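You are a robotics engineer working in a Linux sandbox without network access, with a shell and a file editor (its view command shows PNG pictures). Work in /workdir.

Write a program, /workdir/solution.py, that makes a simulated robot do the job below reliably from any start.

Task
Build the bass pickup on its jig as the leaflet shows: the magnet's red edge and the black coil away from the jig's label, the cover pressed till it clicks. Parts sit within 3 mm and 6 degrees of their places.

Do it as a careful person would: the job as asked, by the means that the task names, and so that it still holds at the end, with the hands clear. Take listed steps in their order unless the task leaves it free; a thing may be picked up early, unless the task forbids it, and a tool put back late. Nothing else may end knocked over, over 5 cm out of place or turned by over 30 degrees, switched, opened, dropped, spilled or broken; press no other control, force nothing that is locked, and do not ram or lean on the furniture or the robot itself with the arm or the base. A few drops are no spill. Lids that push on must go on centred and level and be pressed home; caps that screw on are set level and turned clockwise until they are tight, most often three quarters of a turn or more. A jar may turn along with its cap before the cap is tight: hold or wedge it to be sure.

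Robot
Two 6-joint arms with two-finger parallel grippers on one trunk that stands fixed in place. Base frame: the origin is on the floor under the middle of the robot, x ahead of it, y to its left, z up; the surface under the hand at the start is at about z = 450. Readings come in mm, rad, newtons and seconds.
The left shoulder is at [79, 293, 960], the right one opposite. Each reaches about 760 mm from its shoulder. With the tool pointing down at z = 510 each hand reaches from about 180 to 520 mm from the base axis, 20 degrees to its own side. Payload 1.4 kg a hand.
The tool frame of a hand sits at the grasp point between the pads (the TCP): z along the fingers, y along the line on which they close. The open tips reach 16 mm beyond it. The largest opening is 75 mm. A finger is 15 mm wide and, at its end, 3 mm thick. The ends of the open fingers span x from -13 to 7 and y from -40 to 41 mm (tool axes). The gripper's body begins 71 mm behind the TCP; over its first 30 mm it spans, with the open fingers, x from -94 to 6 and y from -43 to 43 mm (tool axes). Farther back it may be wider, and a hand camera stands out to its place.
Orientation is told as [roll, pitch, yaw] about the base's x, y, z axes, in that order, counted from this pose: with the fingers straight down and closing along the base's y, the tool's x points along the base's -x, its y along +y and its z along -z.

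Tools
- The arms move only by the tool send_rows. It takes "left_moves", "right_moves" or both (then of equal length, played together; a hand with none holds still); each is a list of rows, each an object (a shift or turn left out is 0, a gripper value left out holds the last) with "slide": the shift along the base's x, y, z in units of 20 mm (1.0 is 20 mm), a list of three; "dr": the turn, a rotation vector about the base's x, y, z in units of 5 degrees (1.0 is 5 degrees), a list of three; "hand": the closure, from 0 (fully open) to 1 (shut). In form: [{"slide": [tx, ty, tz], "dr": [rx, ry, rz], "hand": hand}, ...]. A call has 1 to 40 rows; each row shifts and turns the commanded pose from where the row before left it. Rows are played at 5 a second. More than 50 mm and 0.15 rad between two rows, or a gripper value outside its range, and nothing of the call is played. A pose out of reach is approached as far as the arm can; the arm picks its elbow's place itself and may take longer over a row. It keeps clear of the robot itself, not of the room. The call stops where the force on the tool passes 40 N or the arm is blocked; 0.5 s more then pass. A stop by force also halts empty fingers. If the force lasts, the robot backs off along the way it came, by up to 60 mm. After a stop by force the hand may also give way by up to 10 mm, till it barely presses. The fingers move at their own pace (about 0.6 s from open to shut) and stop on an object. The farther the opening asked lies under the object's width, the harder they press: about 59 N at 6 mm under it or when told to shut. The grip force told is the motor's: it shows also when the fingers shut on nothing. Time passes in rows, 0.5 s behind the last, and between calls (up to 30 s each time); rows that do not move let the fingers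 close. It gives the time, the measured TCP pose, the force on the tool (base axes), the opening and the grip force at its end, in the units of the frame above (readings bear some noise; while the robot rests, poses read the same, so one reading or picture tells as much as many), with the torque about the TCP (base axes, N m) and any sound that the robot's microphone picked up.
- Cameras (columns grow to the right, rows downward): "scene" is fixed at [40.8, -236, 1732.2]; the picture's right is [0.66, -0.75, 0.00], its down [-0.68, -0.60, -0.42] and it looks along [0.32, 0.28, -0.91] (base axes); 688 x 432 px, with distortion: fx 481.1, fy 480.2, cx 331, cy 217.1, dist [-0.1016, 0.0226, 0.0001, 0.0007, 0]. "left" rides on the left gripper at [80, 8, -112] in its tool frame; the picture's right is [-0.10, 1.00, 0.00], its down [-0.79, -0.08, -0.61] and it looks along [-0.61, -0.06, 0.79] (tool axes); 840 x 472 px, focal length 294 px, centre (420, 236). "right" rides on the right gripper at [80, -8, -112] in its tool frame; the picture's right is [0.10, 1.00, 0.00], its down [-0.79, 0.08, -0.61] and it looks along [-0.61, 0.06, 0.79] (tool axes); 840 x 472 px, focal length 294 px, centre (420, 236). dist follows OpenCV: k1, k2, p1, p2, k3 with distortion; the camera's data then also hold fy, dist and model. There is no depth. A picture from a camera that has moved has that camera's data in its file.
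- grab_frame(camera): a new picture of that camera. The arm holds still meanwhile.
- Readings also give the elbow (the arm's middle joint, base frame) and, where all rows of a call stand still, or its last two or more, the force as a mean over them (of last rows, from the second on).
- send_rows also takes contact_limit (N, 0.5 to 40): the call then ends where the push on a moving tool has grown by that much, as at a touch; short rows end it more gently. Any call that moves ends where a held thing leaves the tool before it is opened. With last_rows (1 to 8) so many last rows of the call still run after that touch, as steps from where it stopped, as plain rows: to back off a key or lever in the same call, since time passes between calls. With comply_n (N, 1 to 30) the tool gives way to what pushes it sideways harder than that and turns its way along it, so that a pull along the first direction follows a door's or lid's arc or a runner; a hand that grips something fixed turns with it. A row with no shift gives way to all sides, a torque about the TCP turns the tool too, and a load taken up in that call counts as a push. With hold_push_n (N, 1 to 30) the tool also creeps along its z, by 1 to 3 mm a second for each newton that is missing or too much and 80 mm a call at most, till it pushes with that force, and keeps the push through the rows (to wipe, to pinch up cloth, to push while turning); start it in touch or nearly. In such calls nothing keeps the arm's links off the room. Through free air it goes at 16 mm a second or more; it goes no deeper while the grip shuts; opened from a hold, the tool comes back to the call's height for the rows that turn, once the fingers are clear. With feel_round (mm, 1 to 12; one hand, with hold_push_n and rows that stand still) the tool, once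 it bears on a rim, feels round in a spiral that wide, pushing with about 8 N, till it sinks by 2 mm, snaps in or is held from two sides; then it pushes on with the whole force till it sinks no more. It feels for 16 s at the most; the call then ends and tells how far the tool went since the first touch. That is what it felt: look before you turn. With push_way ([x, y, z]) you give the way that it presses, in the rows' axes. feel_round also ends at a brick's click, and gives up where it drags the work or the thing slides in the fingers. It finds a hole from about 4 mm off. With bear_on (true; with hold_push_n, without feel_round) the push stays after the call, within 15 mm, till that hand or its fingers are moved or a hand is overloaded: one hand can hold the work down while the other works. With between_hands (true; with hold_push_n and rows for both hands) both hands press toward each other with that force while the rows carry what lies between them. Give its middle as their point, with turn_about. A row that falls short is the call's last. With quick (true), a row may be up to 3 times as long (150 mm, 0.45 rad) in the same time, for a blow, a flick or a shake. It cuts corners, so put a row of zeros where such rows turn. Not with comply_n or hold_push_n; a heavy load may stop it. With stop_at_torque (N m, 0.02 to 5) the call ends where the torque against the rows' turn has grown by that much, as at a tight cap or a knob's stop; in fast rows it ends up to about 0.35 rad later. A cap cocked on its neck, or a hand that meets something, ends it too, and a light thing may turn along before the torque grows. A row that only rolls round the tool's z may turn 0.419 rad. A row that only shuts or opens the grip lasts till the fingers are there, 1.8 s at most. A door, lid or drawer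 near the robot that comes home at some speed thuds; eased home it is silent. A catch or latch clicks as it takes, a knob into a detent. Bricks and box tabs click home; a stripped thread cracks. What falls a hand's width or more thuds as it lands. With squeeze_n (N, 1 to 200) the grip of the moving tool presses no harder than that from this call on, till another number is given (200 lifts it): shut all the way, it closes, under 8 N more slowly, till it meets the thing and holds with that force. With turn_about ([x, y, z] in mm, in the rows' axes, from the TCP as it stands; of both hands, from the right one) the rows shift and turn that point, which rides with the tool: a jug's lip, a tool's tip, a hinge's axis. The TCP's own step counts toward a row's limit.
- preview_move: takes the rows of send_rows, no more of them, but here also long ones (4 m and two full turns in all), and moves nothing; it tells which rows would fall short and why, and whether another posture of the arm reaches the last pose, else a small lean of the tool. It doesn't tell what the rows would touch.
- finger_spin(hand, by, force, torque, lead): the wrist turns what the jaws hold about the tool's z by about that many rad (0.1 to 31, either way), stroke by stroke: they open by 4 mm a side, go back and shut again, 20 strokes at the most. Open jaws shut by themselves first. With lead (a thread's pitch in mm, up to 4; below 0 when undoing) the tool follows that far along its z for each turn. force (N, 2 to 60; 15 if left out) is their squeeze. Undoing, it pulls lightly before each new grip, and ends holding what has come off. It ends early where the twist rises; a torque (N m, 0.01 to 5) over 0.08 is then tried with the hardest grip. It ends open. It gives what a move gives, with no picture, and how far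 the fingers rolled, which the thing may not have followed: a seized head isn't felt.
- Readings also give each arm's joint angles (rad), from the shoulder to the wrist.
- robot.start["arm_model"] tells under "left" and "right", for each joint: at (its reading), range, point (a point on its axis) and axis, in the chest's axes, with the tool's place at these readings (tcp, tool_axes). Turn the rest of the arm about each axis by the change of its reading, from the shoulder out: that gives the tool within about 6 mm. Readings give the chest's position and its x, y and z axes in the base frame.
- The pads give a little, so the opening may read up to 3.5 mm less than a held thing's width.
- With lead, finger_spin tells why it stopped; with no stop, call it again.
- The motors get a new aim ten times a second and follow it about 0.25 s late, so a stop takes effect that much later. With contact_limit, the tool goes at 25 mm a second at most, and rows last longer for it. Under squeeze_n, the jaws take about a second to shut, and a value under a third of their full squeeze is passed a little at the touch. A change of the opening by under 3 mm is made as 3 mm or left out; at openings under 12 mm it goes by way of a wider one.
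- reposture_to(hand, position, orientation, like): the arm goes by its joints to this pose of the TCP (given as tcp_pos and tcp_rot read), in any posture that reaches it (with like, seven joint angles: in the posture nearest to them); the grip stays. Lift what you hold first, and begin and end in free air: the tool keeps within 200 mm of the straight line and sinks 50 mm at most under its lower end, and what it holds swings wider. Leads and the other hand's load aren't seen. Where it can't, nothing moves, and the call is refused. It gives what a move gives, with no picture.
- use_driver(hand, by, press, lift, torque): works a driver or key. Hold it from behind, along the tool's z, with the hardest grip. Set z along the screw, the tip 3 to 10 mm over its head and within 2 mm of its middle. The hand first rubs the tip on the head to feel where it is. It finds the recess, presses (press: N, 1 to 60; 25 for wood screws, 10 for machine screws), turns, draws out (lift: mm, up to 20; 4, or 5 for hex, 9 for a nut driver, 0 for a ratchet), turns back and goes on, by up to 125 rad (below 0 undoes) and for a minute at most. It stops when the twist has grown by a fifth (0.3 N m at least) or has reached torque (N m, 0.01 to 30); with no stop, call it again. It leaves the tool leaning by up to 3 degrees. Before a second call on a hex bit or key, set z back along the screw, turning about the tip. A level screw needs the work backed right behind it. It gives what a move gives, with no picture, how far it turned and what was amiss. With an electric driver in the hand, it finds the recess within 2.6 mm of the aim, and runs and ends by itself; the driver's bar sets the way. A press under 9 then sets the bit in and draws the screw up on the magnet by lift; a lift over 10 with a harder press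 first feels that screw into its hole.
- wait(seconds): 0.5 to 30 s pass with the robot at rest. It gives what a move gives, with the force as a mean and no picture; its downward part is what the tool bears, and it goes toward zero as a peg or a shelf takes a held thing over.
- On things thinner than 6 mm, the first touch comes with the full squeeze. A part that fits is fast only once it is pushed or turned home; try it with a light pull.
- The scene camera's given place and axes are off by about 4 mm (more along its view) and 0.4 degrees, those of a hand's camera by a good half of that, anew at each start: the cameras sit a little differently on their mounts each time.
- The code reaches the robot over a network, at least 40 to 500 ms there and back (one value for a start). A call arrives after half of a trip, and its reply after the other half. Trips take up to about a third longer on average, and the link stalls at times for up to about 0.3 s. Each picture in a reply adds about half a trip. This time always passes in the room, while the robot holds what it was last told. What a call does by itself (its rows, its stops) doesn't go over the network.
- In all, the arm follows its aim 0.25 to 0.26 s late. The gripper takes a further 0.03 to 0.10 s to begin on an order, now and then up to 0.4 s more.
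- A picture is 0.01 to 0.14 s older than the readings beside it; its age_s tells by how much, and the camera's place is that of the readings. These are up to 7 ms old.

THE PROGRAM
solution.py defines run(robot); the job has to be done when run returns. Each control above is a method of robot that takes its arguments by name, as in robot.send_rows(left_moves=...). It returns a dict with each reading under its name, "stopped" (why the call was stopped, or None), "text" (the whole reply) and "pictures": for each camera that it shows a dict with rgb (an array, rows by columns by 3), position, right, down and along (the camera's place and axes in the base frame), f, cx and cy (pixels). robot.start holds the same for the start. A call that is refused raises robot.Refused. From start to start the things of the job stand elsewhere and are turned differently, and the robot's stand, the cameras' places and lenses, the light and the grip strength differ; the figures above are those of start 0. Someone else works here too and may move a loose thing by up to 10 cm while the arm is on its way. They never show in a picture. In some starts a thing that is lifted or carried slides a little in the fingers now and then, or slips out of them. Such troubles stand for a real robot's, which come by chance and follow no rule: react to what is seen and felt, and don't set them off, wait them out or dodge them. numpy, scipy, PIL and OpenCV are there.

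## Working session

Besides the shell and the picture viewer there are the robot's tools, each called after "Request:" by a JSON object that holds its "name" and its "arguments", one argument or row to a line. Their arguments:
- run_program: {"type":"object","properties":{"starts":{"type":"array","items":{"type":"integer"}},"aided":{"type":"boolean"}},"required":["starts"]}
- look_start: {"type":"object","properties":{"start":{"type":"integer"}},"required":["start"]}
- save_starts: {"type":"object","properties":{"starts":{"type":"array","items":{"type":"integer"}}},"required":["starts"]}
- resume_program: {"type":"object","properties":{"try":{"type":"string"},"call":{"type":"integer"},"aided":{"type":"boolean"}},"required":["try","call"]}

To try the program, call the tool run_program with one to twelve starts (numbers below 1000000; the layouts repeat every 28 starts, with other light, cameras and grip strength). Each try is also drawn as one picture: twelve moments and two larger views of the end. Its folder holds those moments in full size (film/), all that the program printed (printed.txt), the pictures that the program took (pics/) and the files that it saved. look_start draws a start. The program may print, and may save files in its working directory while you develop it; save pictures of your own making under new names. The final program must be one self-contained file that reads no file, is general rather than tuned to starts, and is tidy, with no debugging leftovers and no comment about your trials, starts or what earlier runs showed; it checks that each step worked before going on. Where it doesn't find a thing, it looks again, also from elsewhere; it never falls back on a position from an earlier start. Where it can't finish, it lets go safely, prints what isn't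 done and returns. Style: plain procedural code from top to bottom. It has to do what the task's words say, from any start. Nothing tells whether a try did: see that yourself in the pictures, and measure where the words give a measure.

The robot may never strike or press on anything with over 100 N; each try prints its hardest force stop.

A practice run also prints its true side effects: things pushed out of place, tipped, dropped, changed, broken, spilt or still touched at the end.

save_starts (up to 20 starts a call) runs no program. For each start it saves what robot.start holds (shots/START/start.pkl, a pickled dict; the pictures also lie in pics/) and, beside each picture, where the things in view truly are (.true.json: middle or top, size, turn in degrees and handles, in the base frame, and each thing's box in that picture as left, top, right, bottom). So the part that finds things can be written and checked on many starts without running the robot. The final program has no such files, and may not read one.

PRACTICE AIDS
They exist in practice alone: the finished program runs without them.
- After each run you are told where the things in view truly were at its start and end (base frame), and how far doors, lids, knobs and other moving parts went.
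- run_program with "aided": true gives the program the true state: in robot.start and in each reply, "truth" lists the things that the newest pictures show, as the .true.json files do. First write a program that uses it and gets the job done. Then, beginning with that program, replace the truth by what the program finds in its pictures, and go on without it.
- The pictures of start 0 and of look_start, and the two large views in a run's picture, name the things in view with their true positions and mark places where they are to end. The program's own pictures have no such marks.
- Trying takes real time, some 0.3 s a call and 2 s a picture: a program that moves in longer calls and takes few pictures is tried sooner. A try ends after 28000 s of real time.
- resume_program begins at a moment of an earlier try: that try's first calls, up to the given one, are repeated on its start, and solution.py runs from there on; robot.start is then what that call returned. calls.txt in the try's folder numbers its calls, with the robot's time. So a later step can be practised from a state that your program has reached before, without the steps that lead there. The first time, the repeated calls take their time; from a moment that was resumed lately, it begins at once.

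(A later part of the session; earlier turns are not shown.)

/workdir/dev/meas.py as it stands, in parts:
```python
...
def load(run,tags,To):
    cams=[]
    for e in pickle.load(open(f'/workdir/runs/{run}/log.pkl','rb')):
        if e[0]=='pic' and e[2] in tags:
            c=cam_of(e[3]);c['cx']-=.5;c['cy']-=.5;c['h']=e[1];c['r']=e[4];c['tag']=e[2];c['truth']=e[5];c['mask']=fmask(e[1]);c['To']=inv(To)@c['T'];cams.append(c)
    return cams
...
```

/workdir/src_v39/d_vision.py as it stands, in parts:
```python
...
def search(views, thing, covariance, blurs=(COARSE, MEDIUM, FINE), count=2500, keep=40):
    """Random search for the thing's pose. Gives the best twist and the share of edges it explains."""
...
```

Request:
{"name": "run_program", "arguments": {
  "starts": [200,201,202,203,204,205,206,207,208,209,210,211]
}}

```text
start 200: the program ran to its end; ended at 1013 s after 612 calls; force stops 0; side effects: none; picture: runs/040_start200/film.png
truly, at the start (base frame, mm): base plate middle [295.0, 233.0, 754.0], turned 34.0 degrees; bar magnet middle [384.0, -147.0, 744.0], turned 159.0 degrees; black coil middle [568.0, -103.0, 746.0], turned -102.0 degrees; cream coil middle [473.0, -94.0, 746.0], turned -123.0 degrees; pole piece middle [410.0, 346.0, 752.0], turned 93.0 degrees; pole piece middle [345.0, 18.0, 752.0], turned -78.0 degrees; pole piece middle [598.0, 295.0, 752.0], turned 35.0 degrees; pole piece middle [467.0, 298.0, 752.0], turned 145.0 degrees; pole piece middle [297.0, 37.0, 752.0], turned 16.0 degrees; pole piece middle [361.0, -32.0, 752.0], turned 125.0 degrees; pole piece middle [350.0, 151.0, 752.0], turned -12.0 degrees; pole piece middle [459.0, 344.0, 752.0], turned -25.0 degrees; mounting ring middle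 [537.0, 90.0, 745.0], turned 127.0 degrees; pickup cover middle [246.0, -57.0, 751.0], turned -78.0 degrees; pointer knob middle [362.0, 427.0, 749.0], turned -70.0 degrees; pointer knob middle [428.0, 427.0, 749.0], turned -125.0 degrees
truly, at the end (base frame, mm): black coil middle [436.0, 66.0, 772.0], turned -90.0 degrees; cream coil middle [412.0, 66.0, 772.0], turned -90.0 degrees; pole piece middle [436.0, 75.0, 771.0], turned 62.0 degrees; pole piece middle [436.0, 56.0, 771.0], turned -67.0 degrees; pole piece middle [412.0, 56.0, 771.0], turned 19.0 degrees; pole piece middle [436.0, 37.0, 771.0], turned -84.0 degrees; pole piece middle [436.0, 94.0, 771.0], turned 30.0 degrees; pole piece middle [412.0, 94.0, 771.0], turned 135.0 degrees; pole piece middle [412.0, 37.0, 771.0], turned 156.0 degrees; pole piece middle [412.0, 75.0, 771.0], turned -52.0 degrees; mounting ring middle [423.0, 65.0, 764.0], turned 90.0 degrees; pickup cover middle [424.0, 65.0, 770.0], turned -90.0 degrees; pointer knob middle [362.0, 427.0, 749.0], turned -70.0 degrees; valve shield middle [398.0, 500.0, 769.0], turned -90.0 degrees; pointer knob middle [428.0, 427.0, 749.0], turned -125.0 degrees; valve shield middle [464.0, 500.0, 769.0], turned -90.0 degrees

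start 201: the program ran to its end; ended at 1256 s after 670 calls; force stops 0; side effects: none; picture: runs/040_start201/film.png
truly, at the start (base frame, mm): base plate middle [343.0, 105.0, 757.0], turned -90.0 degrees; bar magnet middle [324.0, -171.0, 744.0], turned -83.0 degrees; black coil middle [666.0, -18.0, 746.0], turned 101.0 degrees; cream coil middle [406.0, -121.0, 746.0], turned 147.0 degrees; pole piece middle [481.0, 116.0, 752.0], turned 163.0 degrees; pole piece middle [557.0, 266.0, 752.0], turned -20.0 degrees; pole piece middle [620.0, -135.0, 752.0], turned 17.0 degrees; pole piece middle [409.0, 249.0, 752.0], turned 82.0 degrees; pole piece middle [497.0, -82.0, 752.0], turned 59.0 degrees; pole piece middle [633.0, 129.0, 752.0], turned 80.0 degrees; pole piece middle [516.0, 244.0, 752.0], turned 71.0 degrees; pole piece middle [392.0, 213.0, 752.0], turned -64.0 degrees; mounting ring middle [584.0, 36.0, 745.0], turned -88.0 degrees; pickup cover middle [296.0, -57.0, 751.0], turned -81.0 degrees; pilot lens middle [323.0, 450.0, 750.0], turned -90.0 degrees; fuse cap middle [383.0, 450.0, 753.0], turned -90.0 degrees
truly, at the end (base frame, mm): pole piece middle [485.0, 44.0, 771.0], turned 160.0 degrees; pole piece middle [461.0, 6.0, 771.0], turned -41.0 degrees; pole piece middle [485.0, -13.0, 771.0], turned 165.0 degrees; pole piece middle [461.0, -14.0, 771.0], turned 81.0 degrees; pole piece middle [461.0, 25.0, 771.0], turned -64.0 degrees; pole piece middle [485.0, 25.0, 771.0], turned -174.0 degrees; pole piece middle [485.0, 5.0, 771.0], turned 55.0 degrees; pole piece middle [461.0, 44.0, 771.0], turned 100.0 degrees; mounting ring middle [473.0, 15.0, 764.0], turned -90.0 degrees; pickup cover middle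 [473.0, 15.0, 770.0], turned -90.0 degrees; pointer knob middle [544.0, 376.0, 749.0], turned -50.0 degrees; valve shield middle [580.0, 450.0, 769.0], turned -90.0 degrees; amplifier chassis middle [518.0, 675.0, 794.0], turned -90.0 degrees

start 202: the program ran to its end; ended at 1408 s after 777 calls; force stops 0; side effects: none; picture: runs/040_start202/film.png
truly, at the start (base frame, mm): base plate middle [280.0, 78.0, 757.0], turned -63.0 degrees; bar magnet middle [282.0, -234.0, 744.0], turned -177.0 degrees; black coil middle [508.0, -232.0, 746.0], turned -149.0 degrees; cream coil middle [546.0, -95.0, 746.0], turned -175.0 degrees; pole piece middle [368.0, -132.0, 752.0], turned -139.0 degrees; pole piece middle [626.0, 119.0, 752.0], turned -89.0 degrees; pole piece middle [273.0, -18.0, 752.0], turned 115.0 degrees; pole piece middle [406.0, 258.0, 752.0], turned 6.0 degrees; pole piece middle [422.0, -170.0, 752.0], turned -127.0 degrees; pole piece middle [594.0, 200.0, 752.0], turned -49.0 degrees; pole piece middle [409.0, -126.0, 752.0], turned 17.0 degrees; pole piece middle [563.0, -139.0, 752.0], turned 11.0 degrees; mounting ring middle [570.0, 3.0, 745.0], turned 147.0 degrees; pickup cover middle [266.0, -105.0, 751.0], turned -95.0 degrees; pointer knob middle [362.0, 327.0, 749.0], turned -70.0 degrees; pointer knob middle [428.0, 327.0, 749.0], turned -125.0 degrees
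truly, at the end (base frame, mm): base plate middle [422.0, -36.0, 765.0], turned -90.0 degrees; black coil middle [434.0, -35.0, 772.0], turned -90.0 degrees; cream coil middle [411.0, -35.0, 772.0], turned -90.0 degrees; pole piece middle [410.0, -45.0, 771.0], turned 81.0 degrees; pole piece middle [434.0, -26.0, 771.0], turned -104.0 degrees; pole piece middle [435.0, -7.0, 771.0], turned 84.0 degrees; pole piece middle [410.0, -64.0, 771.0], turned 165.0 degrees; pole piece middle [410.0, -26.0, 771.0], turned 81.0 degrees; pole piece middle [435.0, -64.0, 771.0], turned 135.0 degrees; pole piece middle [410.0, -7.0, 771.0], turned 44.0 degrees; pole piece middle [435.0, -45.0, 771.0], turned 42.0 degrees; mounting ring middle [422.0, -36.0, 764.0], turned 90.0 degrees; pickup cover middle [422.0, -36.0, 770.0], turned -90.0 degrees; fuse cap middle [333.0, 400.0, 753.0], turned -90.0 degrees; pilot lens middle [273.0, 400.0, 750.0], turned -90.0 degrees; valve shield middle [398.0, 400.0, 769.0], turned -90.0 degrees

start 203: the program ran to its end; ended at 1976 s after 1135 calls; force stops 0; side effects: none; picture: runs/040_start203/film.png
truly, at the start (base frame, mm): base plate middle [367.0, -36.0, 755.0], turned -41.0 degrees; bar magnet middle [312.0, -5.0, 744.0], turned 127.0 degrees; black coil middle [545.0, -158.0, 746.0], turned -120.0 degrees; cream coil middle [630.0, -163.0, 746.0], turned -102.0 degrees; pole piece middle [450.0, 108.0, 752.0], turned 167.0 degrees; pole piece middle [278.0, 107.0, 752.0], turned -8.0 degrees; pole piece middle [528.0, -23.0, 752.0], turned -62.0 degrees; pole piece middle [404.0, 104.0, 752.0], turned -98.0 degrees; pole piece middle [475.0, -146.0, 752.0], turned 163.0 degrees; pole piece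 middle [353.0, 195.0, 752.0], turned -93.0 degrees; pole piece middle [617.0, -89.0, 752.0], turned 83.0 degrees; pole piece middle [541.0, 108.0, 752.0], turned 59.0 degrees; mounting ring middle [590.0, 15.0, 745.0], turned -90.0 degrees; pickup cover middle [356.0, -154.0, 751.0], turned 10.0 degrees; pointer knob middle [412.0, 376.0, 749.0], turned -70.0 degrees; pointer knob middle [478.0, 377.0, 749.0], turned -125.0 degrees
truly, at the end (base frame, mm): black coil middle [484.0, 16.0, 772.0], turned -90.0 degrees; cream coil middle [460.0, 15.0, 772.0], turned -90.0 degrees; pole piece middle [484.0, 6.0, 771.0], turned -27.0 degrees; pole piece middle [484.0, 25.0, 771.0], turned 33.0 degrees; pole piece middle [461.0, -14.0, 771.0], turned -15.0 degrees; pole piece middle [461.0, 25.0, 771.0], turned 70.0 degrees; pole piece middle [460.0, 44.0, 771.0], turned -30.0 degrees; pole piece middle [485.0, 44.0, 771.0], turned 74.0 degrees; pole piece middle [460.0, 6.0, 771.0], turned 86.0 degrees; pole piece middle [484.0, -13.0, 771.0], turned -177.0 degrees; mounting ring middle [473.0, 15.0, 764.0], turned -89.0 degrees; pickup cover middle [473.0, 15.0, 770.0], turned 90.0 degrees; pilot lens middle [323.0, 450.0, 750.0], turned -90.0 degrees; fuse cap middle [383.0, 450.0, 753.0], turned -90.0 degrees; valve shield middle [448.0, 450.0, 769.0], turned -90.0 degrees; pointer knob middle [412.0, 376.0, 749.0], turned -70.0 degrees

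start 204: the program ran to its end; ended at 1327 s after 624 calls; force stops 0; side effects: none; picture: runs/040_start204/film.png
truly, at the start (base frame, mm): base plate middle [243.0, 105.0, 757.0], turned -90.0 degrees; bar magnet middle [356.0, -100.0, 744.0], turned 167.0 degrees; black coil middle [216.0, -196.0, 746.0], turned -133.0 degrees; cream coil middle [441.0, -155.0, 746.0], turned 167.0 degrees; pole piece middle [288.0, 275.0, 752.0], turned 143.0 degrees; pole piece middle [470.0, 0.0, 752.0], turned -162.0 degrees; pole piece middle [372.0, 114.0, 752.0], turned -14.0 degrees; pole piece middle [490.0, -98.0, 752.0], turned -15.0 degrees; pole piece middle [428.0, -10.0, 752.0], turned 36.0 degrees; pole piece middle [578.0, 88.0, 752.0], turned -163.0 degrees; pole piece middle [436.0, 93.0, 752.0], turned -66.0 degrees; mounting ring middle [535.0, -3.0, 745.0], turned 87.0 degrees; pickup cover middle [239.0, -68.0, 751.0], turned 101.0 degrees; pointer knob middle [378.0, 377.0, 749.0], turned -125.0 degrees; pointer knob middle [312.0, 377.0, 749.0], turned -70.0 degrees; pointer knob middle [444.0, 376.0, 749.0], turned -50.0 degrees
truly, at the end (base frame, mm): base plate middle [374.0, 15.0, 765.0], turned -90.0 degrees; black coil middle [386.0, 16.0, 772.0], turned -90.0 degrees; cream coil middle [362.0, 16.0, 772.0], turned -90.0 degrees; pole piece middle [386.0, 44.0, 771.0], turned -24.0 degrees; pole piece middle [362.0, 44.0, 771.0], turned -10.0 degrees; pole piece middle [386.0, 6.0, 771.0], turned -59.0 degrees; pole piece middle [386.0, 25.0, 771.0], turned 0.0 degrees; pole piece middle [386.0, -13.0, 771.0], turned -142.0 degrees; pole piece middle [362.0, -13.0, 771.0], turned 159.0 degrees; pole piece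 middle [362.0, 25.0, 771.0], turned 154.0 degrees; pole piece middle [362.0, 6.0, 771.0], turned 141.0 degrees; mounting ring middle [373.0, 15.0, 764.0], turned 90.0 degrees; pickup cover middle [374.0, 15.0, 770.0], turned 90.0 degrees; valve shield middle [348.0, 450.0, 769.0], turned -90.0 degrees; fuse cap middle [283.0, 450.0, 753.0], turned -90.0 degrees; pointer knob middle [312.0, 377.0, 749.0], turned -70.0 degrees

start 205: the program ran to its end; ended at 1379 s after 843 calls; force stops 0; side effects: none; picture: runs/040_start205/film.png
truly, at the start (base frame, mm): base plate middle [352.0, 79.0, 757.0], turned -45.0 degrees; bar magnet middle [371.0, -53.0, 744.0], turned -108.0 degrees; black coil middle [563.0, -220.0, 746.0], turned -123.0 degrees; cream coil middle [464.0, -272.0, 746.0], turned 28.0 degrees; pole piece middle [548.0, -104.0, 752.0], turned 141.0 degrees; pole piece middle [293.0, -67.0, 752.0], turned 143.0 degrees; pole piece middle [381.0, 194.0, 752.0], turned -63.0 degrees; pole piece middle [453.0, 258.0, 752.0], turned -4.0 degrees; pole piece middle [390.0, -185.0, 752.0], turned -163.0 degrees; pole piece middle [482.0, -137.0, 752.0], turned 177.0 degrees; pole piece middle [632.0, -78.0, 752.0], turned -111.0 degrees; pole piece middle [442.0, -156.0, 752.0], turned 43.0 degrees; mounting ring middle [597.0, 23.0, 745.0], turned 122.0 degrees; pickup cover middle [309.0, -225.0, 751.0], turned 100.0 degrees; pointer knob middle [412.0, 326.0, 749.0], turned -70.0 degrees; pointer knob middle [478.0, 327.0, 749.0], turned -125.0 degrees
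truly, at the end (base frame, mm): pole piece middle [461.0, -7.0, 771.0], turned 155.0 degrees; pole piece middle [485.0, -7.0, 771.0], turned -55.0 degrees; pole piece middle [461.0, -45.0, 771.0], turned -106.0 degrees; pole piece middle [461.0, -64.0, 771.0], turned -20.0 degrees; pole piece middle [485.0, -26.0, 771.0], turned 16.0 degrees; pole piece middle [461.0, -26.0, 771.0], turned 178.0 degrees; pole piece middle [485.0, -64.0, 771.0], turned -95.0 degrees; pole piece middle [485.0, -45.0, 771.0], turned 43.0 degrees; mounting ring middle [473.0, -35.0, 764.0], turned 90.0 degrees; pickup cover middle [473.0, -36.0, 770.0], turned 89.0 degrees; pilot lens middle [323.0, 400.0, 750.0], turned -90.0 degrees; fuse cap middle [383.0, 400.0, 753.0], turned -90.0 degrees; valve shield middle [448.0, 400.0, 769.0], turned -90.0 degrees; pointer knob middle [412.0, 326.0, 749.0], turned -70.0 degrees; valve shield middle [514.0, 400.0, 769.0], turned -90.0 degrees; pointer knob middle [478.0, 327.0, 749.0], turned -125.0 degrees

start 206: the program ran to its end; ended at 1433 s after 756 calls; force stops 0; side effects: none; picture: runs/040_start206/film.png
truly, at the start (base frame, mm): base plate middle [331.0, 112.0, 756.0], turned 32.0 degrees; bar magnet middle [386.0, 53.0, 744.0], turned 53.0 degrees; black coil middle [533.0, -156.0, 746.0], turned 49.0 degrees; cream coil middle [369.0, -52.0, 746.0], turned 175.0 degrees; pole piece middle [351.0, 257.0, 752.0], turned -36.0 degrees; pole piece middle [637.0, 200.0, 752.0], turned 51.0 degrees; pole piece middle [420.0, 321.0, 752.0], turned -23.0 degrees; pole piece middle [672.0, 200.0, 752.0], turned 71.0 degrees; pole piece middle [319.0, 289.0, 752.0], turned -55.0 degrees; pole piece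 middle [261.0, 19.0, 752.0], turned -60.0 degrees; pole piece middle [604.0, -65.0, 752.0], turned 174.0 degrees; pole piece middle [572.0, -43.0, 752.0], turned -114.0 degrees; mounting ring middle [617.0, 79.0, 745.0], turned 57.0 degrees; pickup cover middle [349.0, -137.0, 751.0], turned -155.0 degrees; pointer knob middle [412.0, 426.0, 749.0], turned -70.0 degrees; pointer knob middle [478.0, 427.0, 749.0], turned -125.0 degrees
truly, at the end (base frame, mm): base plate middle [473.0, 65.0, 765.0], turned -90.0 degrees; black coil middle [485.0, 66.0, 772.0], turned 90.0 degrees; cream coil middle [461.0, 66.0, 772.0], turned 90.0 degrees; pole piece middle [461.0, 37.0, 771.0], turned 115.0 degrees; pole piece middle [485.0, 56.0, 771.0], turned 8.0 degrees; pole piece middle [461.0, 56.0, 771.0], turned 112.0 degrees; pole piece middle [461.0, 75.0, 771.0], turned -47.0 degrees; pole piece middle [485.0, 38.0, 771.0], turned 77.0 degrees; pole piece middle [485.0, 95.0, 771.0], turned -16.0 degrees; pole piece middle [460.0, 94.0, 771.0], turned -175.0 degrees; pole piece middle [485.0, 75.0, 771.0], turned -94.0 degrees; mounting ring middle [473.0, 65.0, 764.0], turned 90.0 degrees; pickup cover middle [473.0, 65.0, 770.0], turned -90.0 degrees; pilot lens middle [323.0, 500.0, 750.0], turned -90.0 degrees; fuse cap middle [383.0, 500.0, 753.0], turned -90.0 degrees; pointer knob middle [412.0, 426.0, 749.0], turned -70.0 degrees

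start 207: the program ran to its end; ended at 1697 s after 957 calls; force stops 0; side effects: none; picture: runs/040_start207/film.png
truly, at the start (base frame, mm): base plate middle [355.0, 105.0, 755.0], turned 10.0 degrees; bar magnet middle [524.0, -91.0, 744.0], turned -9.0 degrees; black coil middle [632.0, -109.0, 746.0], turned -73.0 degrees; cream coil middle [328.0, -143.0, 746.0], turned 10.0 degrees; pole piece middle [419.0, 312.0, 752.0], turned -96.0 degrees; pole piece middle [644.0, 225.0, 752.0], turned -69.0 degrees; pole piece middle [323.0, 235.0, 752.0], turned -163.0 degrees; pole piece middle [547.0, 155.0, 752.0], turned 18.0 degrees; pole piece middle [637.0, 170.0, 752.0], turned 26.0 degrees; pole piece middle [375.0, 215.0, 752.0], turned -112.0 degrees; pole piece middle [646.0, 126.0, 752.0], turned 178.0 degrees; pole piece middle [539.0, 323.0, 752.0], turned 20.0 degrees; mounting ring middle [600.0, 48.0, 745.0], turned 159.0 degrees; pickup cover middle [363.0, -44.0, 751.0], turned 93.0 degrees; pointer knob middle [412.0, 426.0, 749.0], turned -70.0 degrees; pointer knob middle [478.0, 427.0, 749.0], turned -125.0 degrees
truly, at the end (base frame, mm): pole piece middle [461.0, 92.0, 771.0], turned 54.0 degrees; pole piece middle [484.0, 55.0, 771.0], turned -132.0 degrees; pole piece middle [461.0, 35.0, 771.0], turned 154.0 degrees; pole piece middle [461.0, 73.0, 771.0], turned 18.0 degrees; pole piece middle [485.0, 74.0, 771.0], turned -32.0 degrees; pole piece middle [461.0, 55.0, 771.0], turned 38.0 degrees; pole piece middle [485.0, 93.0, 771.0], turned -7.0 degrees; mounting ring middle [473.0, 65.0, 764.0], turned 90.0 degrees; pickup cover middle [473.0, 64.0, 770.0], turned 90.0 degrees; pilot lens middle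 [323.0, 500.0, 750.0], turned -90.0 degrees; fuse cap middle [383.0, 500.0, 753.0], turned -90.0 degrees; pointer knob middle [412.0, 426.0, 749.0], turned -70.0 degrees; valve shield middle [448.0, 500.0, 769.0], turned -90.0 degrees; pointer knob middle [478.0, 427.0, 749.0], turned -125.0 degrees; valve shield middle [514.0, 500.0, 769.0], turned -90.0 degrees; pointer knob middle [544.0, 426.0, 749.0], turned -50.0 degrees

start 208: the program ran to its end; ended at 1252 s after 678 calls; force stops 0; side effects: none; picture: runs/040_start208/film.png
truly, at the start (base frame, mm): base plate middle [357.0, 107.0, 756.0], turned 93.0 degrees; bar magnet middle [531.0, 59.0, 744.0], turned 81.0 degrees; black coil middle [659.0, -157.0, 746.0], turned 103.0 degrees; cream coil middle [492.0, -114.0, 746.0], turned -91.0 degrees; pole piece middle [455.0, 271.0, 752.0], turned -150.0 degrees; pole piece middle [290.0, 96.0, 752.0], turned -130.0 degrees; pole piece middle [496.0, 319.0, 752.0], turned -177.0 degrees; pole piece middle [421.0, 261.0, 756.0], turned 174.0 degrees; pole piece middle [393.0, 15.0, 752.0], turned 154.0 degrees; pole piece middle [570.0, 169.0, 752.0], turned 158.0 degrees; pole piece middle [575.0, 115.0, 752.0], turned -9.0 degrees; pole piece middle [427.0, 320.0, 752.0], turned 176.0 degrees; mounting ring middle [609.0, 1.0, 745.0], turned -92.0 degrees; pickup cover middle [344.0, -82.0, 751.0], turned 91.0 degrees; pointer knob middle [412.0, 426.0, 749.0], turned -70.0 degrees; pointer knob middle [478.0, 427.0, 749.0], turned -125.0 degrees
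truly, at the end (base frame, mm): base plate middle [473.0, 65.0, 765.0], turned 90.0 degrees; black coil middle [485.0, 66.0, 772.0], turned -90.0 degrees; cream coil middle [461.0, 65.0, 772.0], turned -90.0 degrees; pole piece middle [461.0, 56.0, 771.0], turned -167.0 degrees; pole piece middle [461.0, 75.0, 771.0], turned 64.0 degrees; pole piece middle [485.0, 94.0, 771.0], turned -15.0 degrees; pole piece middle [461.0, 36.0, 771.0], turned 175.0 degrees; pole piece middle [485.0, 56.0, 771.0], turned 2.0 degrees; pole piece middle [461.0, 94.0, 771.0], turned 144.0 degrees; pole piece middle [485.0, 37.0, 771.0], turned -169.0 degrees; pole piece middle [485.0, 75.0, 771.0], turned 162.0 degrees; mounting ring middle [473.0, 65.0, 764.0], turned -90.0 degrees; pickup cover middle [473.0, 65.0, 770.0], turned 90.0 degrees; pilot lens middle [323.0, 500.0, 750.0], turned -90.0 degrees; fuse cap middle [383.0, 500.0, 753.0], turned -90.0 degrees; pointer knob middle [412.0, 426.0, 749.0], turned -70.0 degrees

start 209: the program ran to its end; ended at 1294 s after 650 calls; force stops 0; side effects: none; picture: runs/040_start209/film.png
truly, at the start (base frame, mm): base plate middle [371.0, -51.0, 749.0], turned -47.0 degrees; bar magnet middle [313.0, -175.0, 744.0], turned 71.0 degrees; black coil middle [507.0, -185.0, 746.0], turned 171.0 degrees; cream coil middle [389.0, -219.0, 746.0], turned -44.0 degrees; pole piece middle [294.0, 57.0, 752.0], turned 98.0 degrees; pole piece middle [344.0, 145.0, 752.0], turned 104.0 degrees; pole piece middle [592.0, -79.0, 752.0], turned -22.0 degrees; pole piece middle [343.0, 225.0, 752.0], turned -30.0 degrees; pole piece middle [673.0, 57.0, 752.0], turned -37.0 degrees; pole piece middle [392.0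, 53.0, 752.0], turned 129.0 degrees; pole piece middle [344.0, 188.0, 752.0], turned 60.0 degrees; pole piece middle [511.0, -131.0, 752.0], turned -122.0 degrees; mounting ring middle [568.0, 14.0, 745.0], turned -88.0 degrees; pickup cover middle [627.0, -157.0, 751.0], turned -166.0 degrees; pointer knob middle [412.0, 326.0, 749.0], turned -70.0 degrees; pointer knob middle [478.0, 327.0, 749.0], turned -125.0 degrees
truly, at the end (base frame, mm): pole piece middle [461.0, -6.0, 771.0], turned -95.0 degrees; pole piece middle [461.0, -26.0, 771.0], turned 57.0 degrees; pole piece middle [485.0, -6.0, 771.0], turned -19.0 degrees; pole piece middle [461.0, -63.0, 771.0], turned 150.0 degrees; pole piece middle [485.0, -25.0, 771.0], turned 162.0 degrees; pole piece middle [485.0, -44.0, 771.0], turned -95.0 degrees; pole piece middle [461.0, -45.0, 771.0], turned 15.0 degrees; pole piece middle [485.0, -63.0, 771.0], turned -123.0 degrees; mounting ring middle [473.0, -35.0, 764.0], turned -90.0 degrees; pickup cover middle [473.0, -35.0, 770.0], turned -90.0 degrees; pilot lens middle [323.0, 400.0, 750.0], turned -90.0 degrees; fuse cap middle [383.0, 400.0, 753.0], turned -90.0 degrees; valve shield middle [448.0, 400.0, 769.0], turned -90.0 degrees; pointer knob middle [412.0, 326.0, 749.0], turned -70.0 degrees; valve shield middle [514.0, 400.0, 769.0], turned -90.0 degrees; pointer knob middle [478.0, 327.0, 749.0], turned -125.0 degrees

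start 210: the program ran to its end; ended at 1408 s after 731 calls; force stops 0; side effects: none; picture: runs/040_start210/film.png
truly, at the start (base frame, mm): base plate middle [307.0, 182.0, 757.0], turned -49.0 degrees; bar magnet middle [346.0, -112.0, 744.0], turned 152.0 degrees; black coil middle [638.0, -108.0, 746.0], turned 93.0 degrees; cream coil middle [525.0, 160.0, 746.0], turned 168.0 degrees; pole piece middle [316.0, 368.0, 752.0], turned -75.0 degrees; pole piece middle [363.0, -9.0, 752.0], turned 59.0 degrees; pole piece middle [432.0, -115.0, 752.0], turned 82.0 degrees; pole piece middle [322.0, 40.0, 752.0], turned 169.0 degrees; pole piece middle [382.0, 319.0, 752.0], turned -56.0 degrees; pole piece middle [521.0, -140.0, 752.0], turned -160.0 degrees; pole piece middle [409.0, 162.0, 752.0], turned -144.0 degrees; pole piece middle [379.0, 379.0, 752.0], turned -83.0 degrees; mounting ring middle [536.0, 20.0, 745.0], turned -58.0 degrees; pickup cover middle [246.0, -44.0, 751.0], turned 76.0 degrees; pointer knob middle [362.0, 427.0, 749.0], turned -70.0 degrees; pointer knob middle [428.0, 428.0, 749.0], turned -125.0 degrees
truly, at the end (base frame, mm): black coil middle [436.0, 65.0, 772.0], turned -90.0 degrees; pole piece middle [412.0, 56.0, 771.0], turned -90.0 degrees; pole piece middle [411.0, 75.0, 771.0], turned 105.0 degrees; pole piece middle [435.0, 37.0, 771.0], turned -101.0 degrees; pole piece middle [412.0, 94.0, 771.0], turned 5.0 degrees; pole piece middle [435.0, 94.0, 771.0], turned -106.0 degrees; pole piece middle [436.0, 56.0, 771.0], turned 18.0 degrees; pole piece middle [436.0, 75.0, 771.0], turned 7.0 degrees; pole piece middle [412.0, 36.0, 771.0], turned 51.0 degrees; mounting ring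 middle [424.0, 66.0, 764.0], turned -90.0 degrees; pickup cover middle [424.0, 66.0, 770.0], turned 90.0 degrees; pilot lens middle [273.0, 500.0, 750.0], turned -90.0 degrees; fuse cap middle [333.0, 500.0, 753.0], turned -90.0 degrees; pointer knob middle [362.0, 427.0, 749.0], turned -70.0 degrees; valve shield middle [398.0, 500.0, 769.0], turned -90.0 degrees; pointer knob middle [428.0, 428.0, 749.0], turned -125.0 degrees

start 211: the program ran to its end; ended at 1256 s after 584 calls; force stops 0; side effects: none; picture: runs/040_start211/film.png
truly, at the start (base frame, mm): base plate middle [197.0, 177.0, 754.0], turned -72.0 degrees; bar magnet middle [219.0, -155.0, 744.0], turned 93.0 degrees; black coil middle [523.0, -158.0, 746.0], turned 123.0 degrees; cream coil middle [408.0, -144.0, 746.0], turned 161.0 degrees; pole piece middle [476.0, 286.0, 752.0], turned 67.0 degrees; pole piece middle [293.0, 29.0, 752.0], turned -177.0 degrees; pole piece middle [344.0, -79.0, 752.0], turned 57.0 degrees; pole piece middle [293.0, 297.0, 752.0], turned -42.0 degrees; pole piece middle [374.0, 111.0, 752.0], turned 14.0 degrees; pole piece middle [502.0, -79.0, 752.0], turned -36.0 degrees; pole piece middle [338.0, 112.0, 752.0], turned -174.0 degrees; pole piece middle [426.0, -35.0, 752.0], turned -178.0 degrees; mounting ring middle [496.0, 67.0, 745.0], turned -85.0 degrees; pickup cover middle [232.0, -7.0, 751.0], turned -106.0 degrees; pointer knob middle [312.0, 377.0, 749.0], turned -70.0 degrees; pointer knob middle [378.0, 377.0, 749.0], turned -125.0 degrees
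truly, at the end (base frame, mm): black coil middle [386.0, 15.0, 772.0], turned 90.0 degrees; cream coil middle [362.0, 16.0, 772.0], turned -90.0 degrees; pole piece middle [362.0, 44.0, 771.0], turned -161.0 degrees; pole piece middle [361.0, 25.0, 771.0], turned 44.0 degrees; pole piece middle [386.0, 6.0, 771.0], turned 105.0 degrees; pole piece middle [386.0, -13.0, 771.0], turned -173.0 degrees; pole piece middle [386.0, 44.0, 771.0], turned 149.0 degrees; pole piece middle [362.0, 6.0, 771.0], turned 145.0 degrees; pole piece middle [386.0, 25.0, 771.0], turned 159.0 degrees; pole piece middle [362.0, -13.0, 771.0], turned -42.0 degrees; mounting ring middle [373.0, 15.0, 764.0], turned -90.0 degrees; pickup cover middle [374.0, 15.0, 770.0], turned -90.0 degrees; valve shield middle [348.0, 450.0, 769.0], turned -90.0 degrees; pointer knob middle [312.0, 377.0, 749.0], turned -70.0 degrees; valve shield middle [414.0, 450.0, 769.0], turned -90.0 degrees; pointer knob middle [378.0, 377.0, 749.0], turned -125.0 degrees
```

```bash
cd /workdir && for s in 200 201 202 203 204 205 206 207 208 209 210 211; do echo "== $s: $(cat runs/040_start$s/printed.txt | head -20)"; echo "reposture: $(grep -c reposture_to runs/040_start$s/calls.txt)"; done; ls runs/040_start207 runs/040_start207/film; ls runs/040_start207/pics | tail -8
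```

```text
== 200: 
reposture: 2
== 201: 
reposture: 2
== 202: 
reposture: 2
== 203: 
reposture: 4
== 204: 
reposture: 2
== 205: 
reposture: 2
== 206: 
reposture: 2
== 207: 
reposture: 2
== 208: 
reposture: 2
== 209: 
reposture: 2
== 210: 
reposture: 2
== 211: 
reposture: 2
runs/040_start207:
calls.txt
film
film.png
pics
printed.txt
solution.py

runs/040_start207/film:
00_0s.png
01_45s.png
02_104s.png
03_184s.png
04_263s.png
05_415s.png
06_575s.png
07_876s.png
08_1034s.png
09_1213s.png
10_1492s.png
11_1697s.png
973_left.json
973_left.png
977_left.json
977_left.png
979_left.json
979_left.png
991_left.json
991_left.png
```

View /workdir/runs/040_start207/film.png

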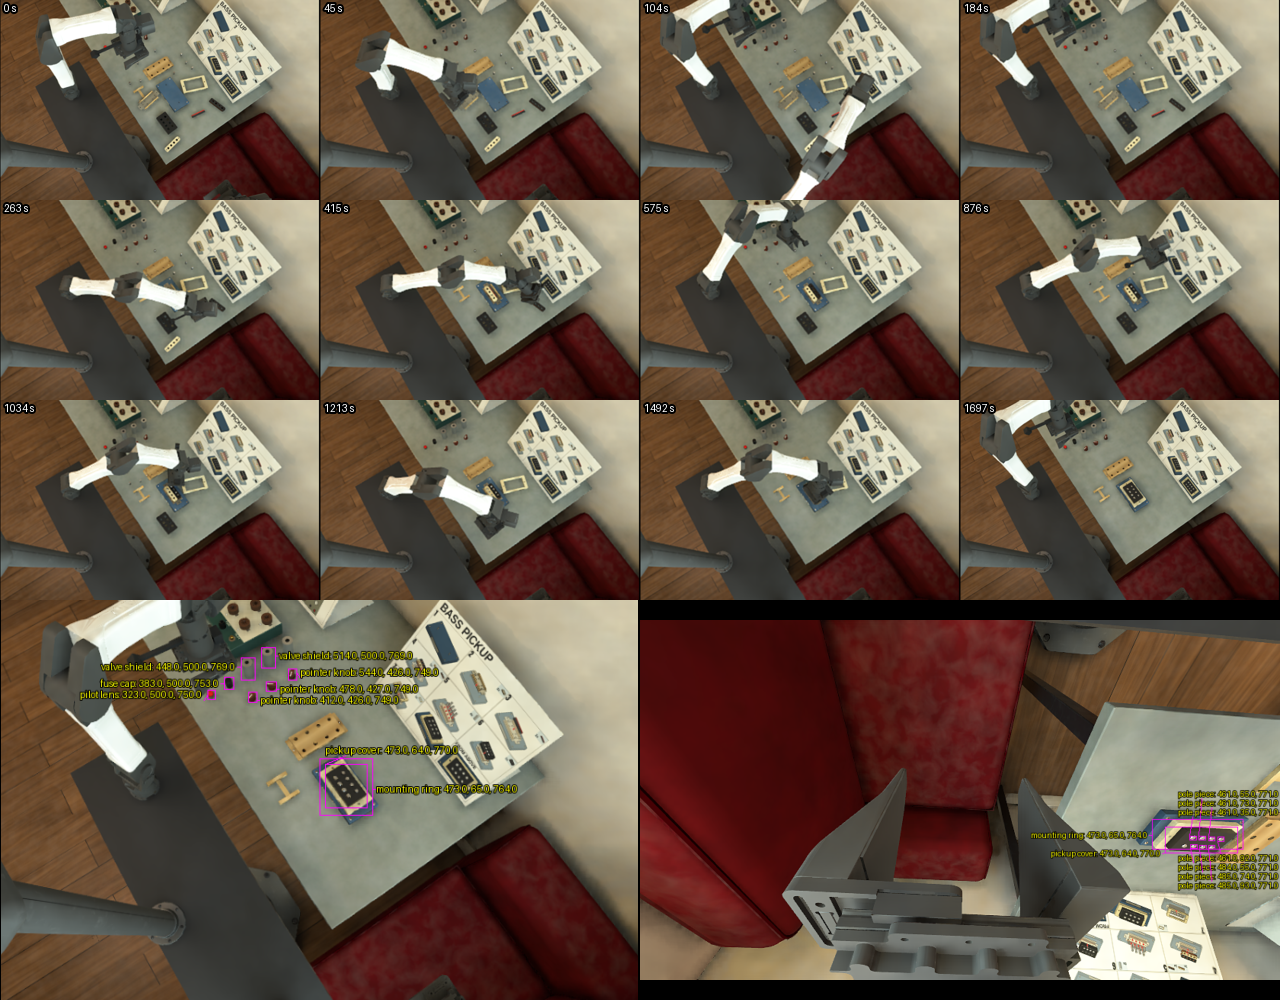

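```bash
cd /workdir && cat > tmp/lastpics.py <<'E'
import glob,re,sys,json
import numpy as np
from PIL import Image, ImageDraw
jig={200:(424,65),201:(473,15),202:(422,-36),203:(473,15),204:(374,15),205:(473,-35),206:(473,65),207:(473,65),208:(473,65),209:(473,-35),210:(424,66),211:(374,15)}
tiles=[]
for s,(x,y) in jig.items():
    fs=sorted(glob.glob(f'runs/040_start{s}/pics/*.png'),key=lambda f:int(re.search(r'/(\d+)_',f.split('pics')[1]).group(1)))
    f=fs[-1]
    c=json.load(open(f[:-4]+'.json'))
    if s==200: print(c.keys())
    p=np.array([x,y,778.])-np.array(c['position'])
    u=c['cx']+c['f']*p@c['right']/(p@c['along']); v=c['cy']+c['f']*p@c['down']/(p@c['along'])
    im=Image.open(f).convert('RGB').crop((u-160,v-120,u+160,v+120)).resize((400,300),Image.LANCZOS)
    ImageDraw.Draw(im).text((4,4),f'{s} '+f.split('/')[-1],fill=(255,255,0))
    tiles.append(im)
W=Image.new('RGB',(1600,900))
for i,t in enumerate(tiles): W.paste(t,(400*(i%4),300*(i//4)))
W.save('tmp/ends_040.png')
E
python tmp/lastpics.py
```

```text
dict_keys(['position', 'right', 'down', 'along', 'f', 'cx', 'cy', 'age_s'])
```

View /workdir/tmp/ends_040.png

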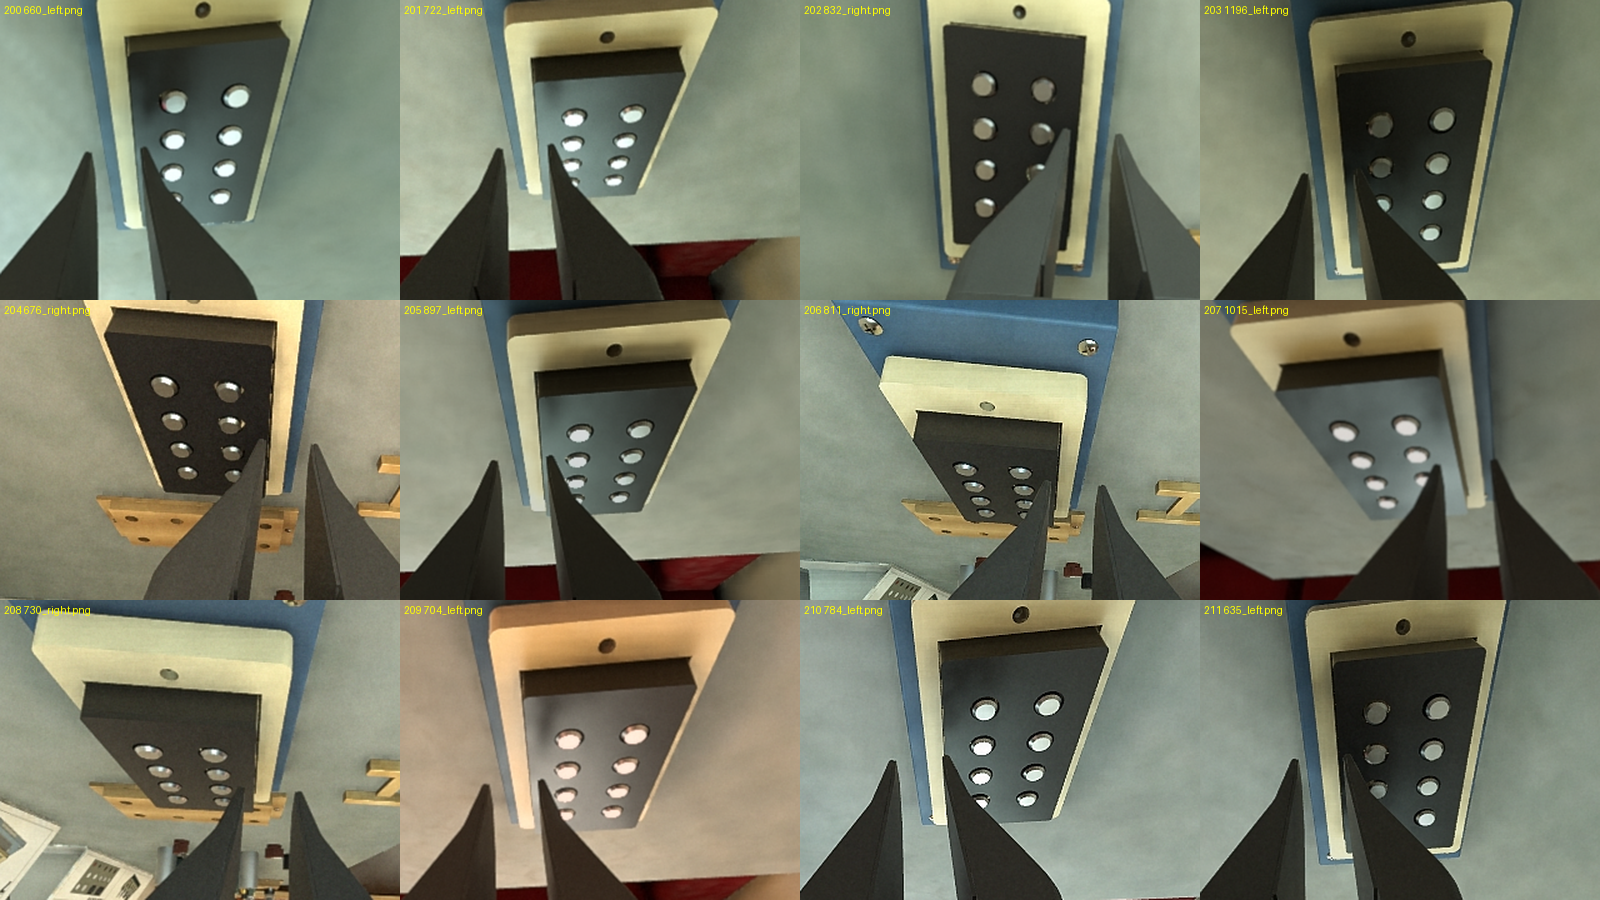

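```bash
cd /workdir && cat > tmp/p207.py <<'E'
import glob,re,sys,json
import numpy as np
from PIL import Image, ImageDraw
s=207;x,y=473,65
fs=sorted(glob.glob(f'runs/040_start{s}/pics/*.png'),key=lambda f:int(re.search(r'/(\d+)_',f.split('pics')[1]).group(1)))
tiles=[]
for f in fs[-36::3][:11]:
    c=json.load(open(f[:-4]+'.json'))
    p=np.array([x,y,778.])-np.array(c['position'])
    u=c['cx']+c['f']*p@c['right']/(p@c['along']); v=c['cy']+c['f']*p@c['down']/(p@c['along'])
    im=Image.open(f).convert('RGB').crop((u-160,v-120,u+160,v+120)).resize((400,300),Image.LANCZOS)
    ImageDraw.Draw(im).text((4,4),f'{s} '+f.split('/')[-1],fill=(255,255,0))
    tiles.append(im)
im=Image.open('runs/040_start207/film/11_1697s.png').convert('RGB'); print(im.size)
w,h=im.size
u,v=w*173/320,h*94/200
tiles.append(im.crop((u-60,v-45,u+60,v+45)).resize((400,300),Image.LANCZOS))
W=Image.new('RGB',(1600,900))
for i,t in enumerate(tiles): W.paste(t,(400*(i%4),300*(i//4)))
W.save('tmp/a.png')
E
python tmp/p207.py; grep -n reposture runs/040_start203/calls.txt | cut -c1-200; head -5 runs/040_start203/calls.txt | cut -c1-200
```

```text
(640, 400)
1:1 0.8 s reposture_to
2:2 1.7 s reposture_to
976:976 1647.3 s reposture_to
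977:977 1648.2 s reposture_to
1 0.8 s reposture_to
2 1.7 s reposture_to
3 5.6 s send_rows
4 8.0 s send_rows
5 11.1 s send_rows
```

View /workdir/tmp/a.png

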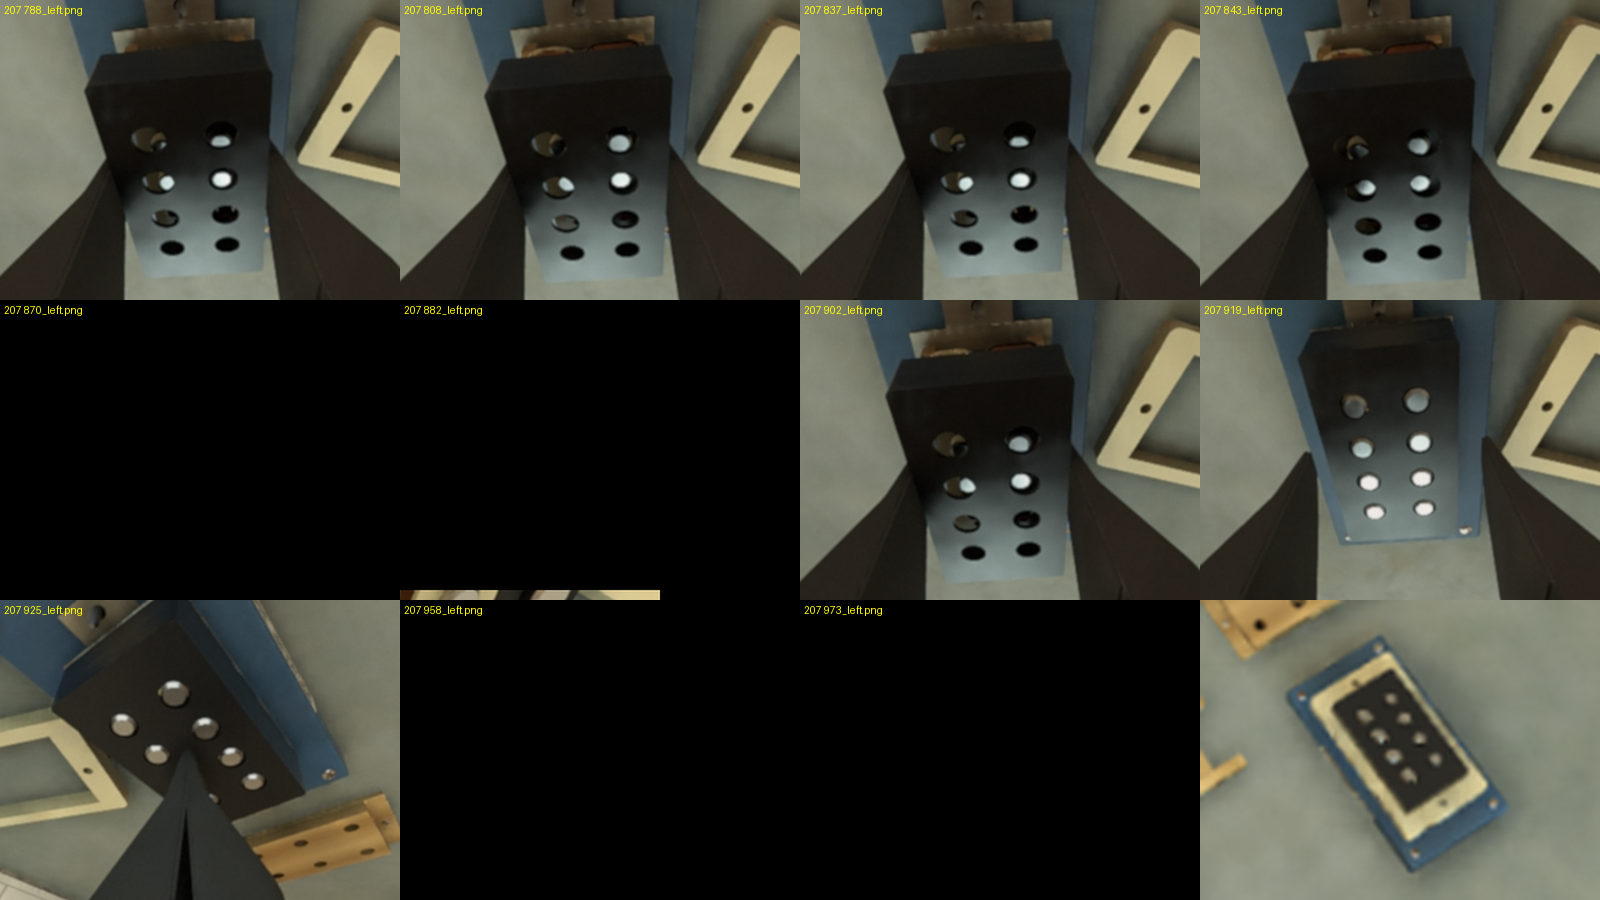

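View /workdir/runs/040_start203/film.png

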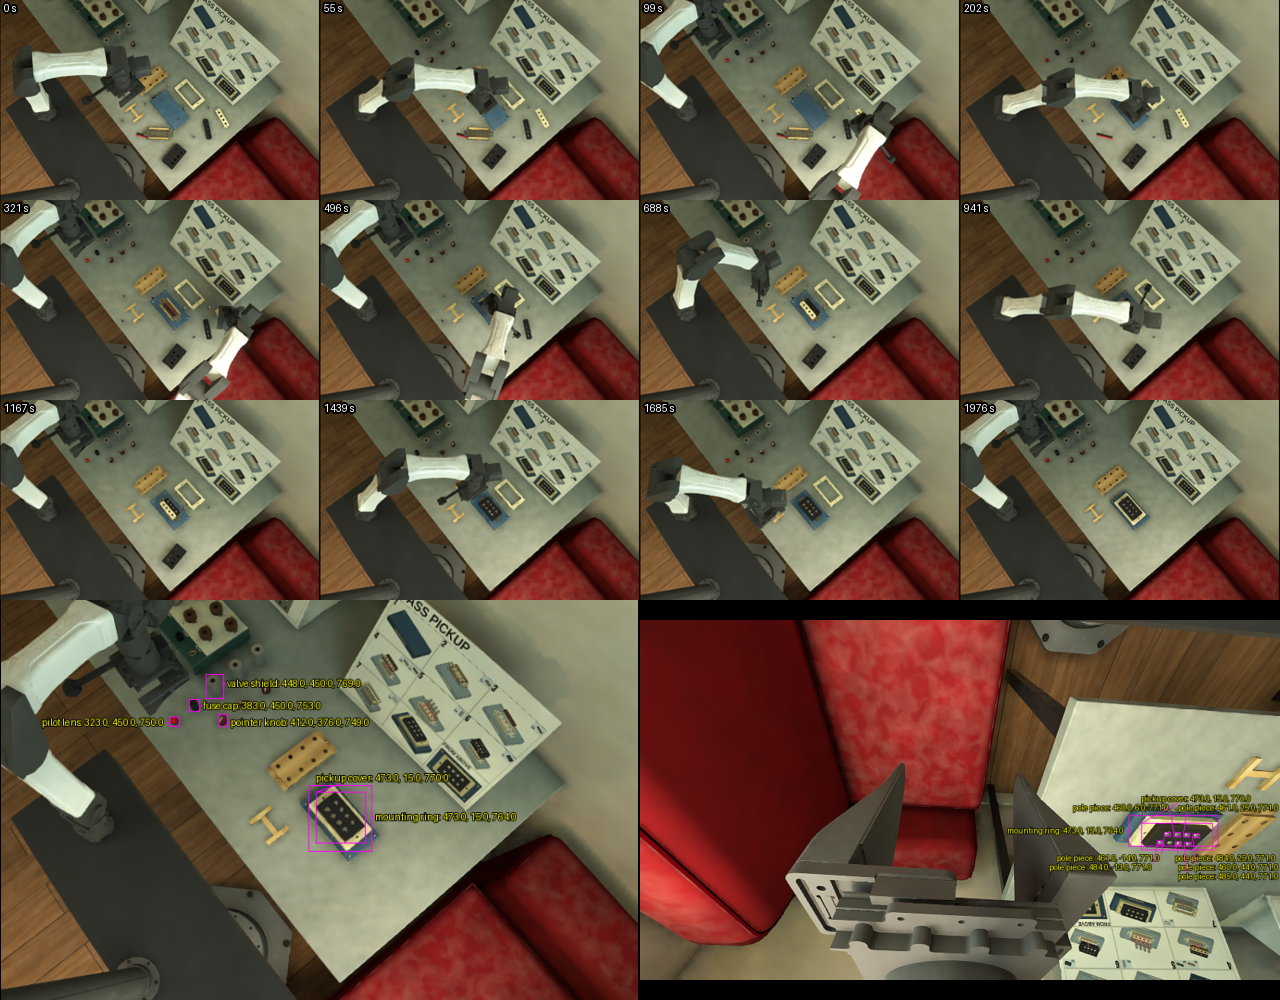

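```bash
cd /workdir && cat > tmp/sheet.py <<'E'
import glob,re,sys,json
import numpy as np
from PIL import Image, ImageDraw
run,s,a,b,step=sys.argv[1],int(sys.argv[2]),int(sys.argv[3]),int(sys.argv[4]),int(sys.argv[5])
num=lambda f:int(re.search(r'/(\d+)_',f.split('pics')[1]).group(1))
fs=[f for f in sorted(glob.glob(f'runs/{run}_start{s}/pics/*.png'),key=num) if a<=num(f)<=b][::step]
print(len(fs))
fs=fs[:30]
W=Image.new('RGB',(5*336,189*((len(fs)+4)//5)))
for i,f in enumerate(fs):
    im=Image.open(f).convert('RGB').resize((336,189),Image.LANCZOS)
    ImageDraw.Draw(im).text((4,4),f.split('/')[-1],fill=(255,255,0))
    W.paste(im,(336*(i%5),189*(i//5)))
W.save(sys.argv[6])
E
sed -n 960,1000p runs/040_start203/calls.txt | tr '\n' ';' | cut -c1-1500; echo; python tmp/sheet.py 040 203 840 1196 2 tmp/a.png; python tmp/sheet.py 040 207 730 960 1 tmp/b.png
```

```text
960 1625.8 s send_rows;961 1626.9 s send_rows;962 1627.9 s send_rows;963 1629.0 s send_rows;964 1630.0 s send_rows;965 1631.0 s send_rows;966 1632.4 s send_rows;967 1632.5 s grab_frame;968 1634.1 s send_rows;969 1635.1 s send_rows;970 1636.4 s send_rows;971 1636.5 s grab_frame;972 1640.1 s send_rows;973 1640.2 s grab_frame;974 1642.8 s send_rows;975 1646.5 s send_rows;976 1647.3 s reposture_to;977 1648.2 s reposture_to;978 1650.2 s send_rows;979 1655.5 s send_rows;980 1655.6 s grab_frame;981 1659.0 s send_rows;982 1659.1 s grab_frame;983 1662.1 s send_rows;984 1662.2 s grab_frame;985 1665.7 s send_rows;986 1665.9 s grab_frame;987 1669.6 s send_rows;988 1669.8 s grab_frame;989 1672.9 s send_rows;990 1673.0 s grab_frame;991 1678.1 s send_rows;992 1678.2 s grab_frame;993 1681.6 s send_rows;994 1681.7 s grab_frame;995 1685.3 s send_rows;996 1685.4 s grab_frame;997 1692.8 s send_rows;998 1692.9 s grab_frame;999 1700.3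 s send_rows;1000 1700.5 s grab_frame;

57
33
```

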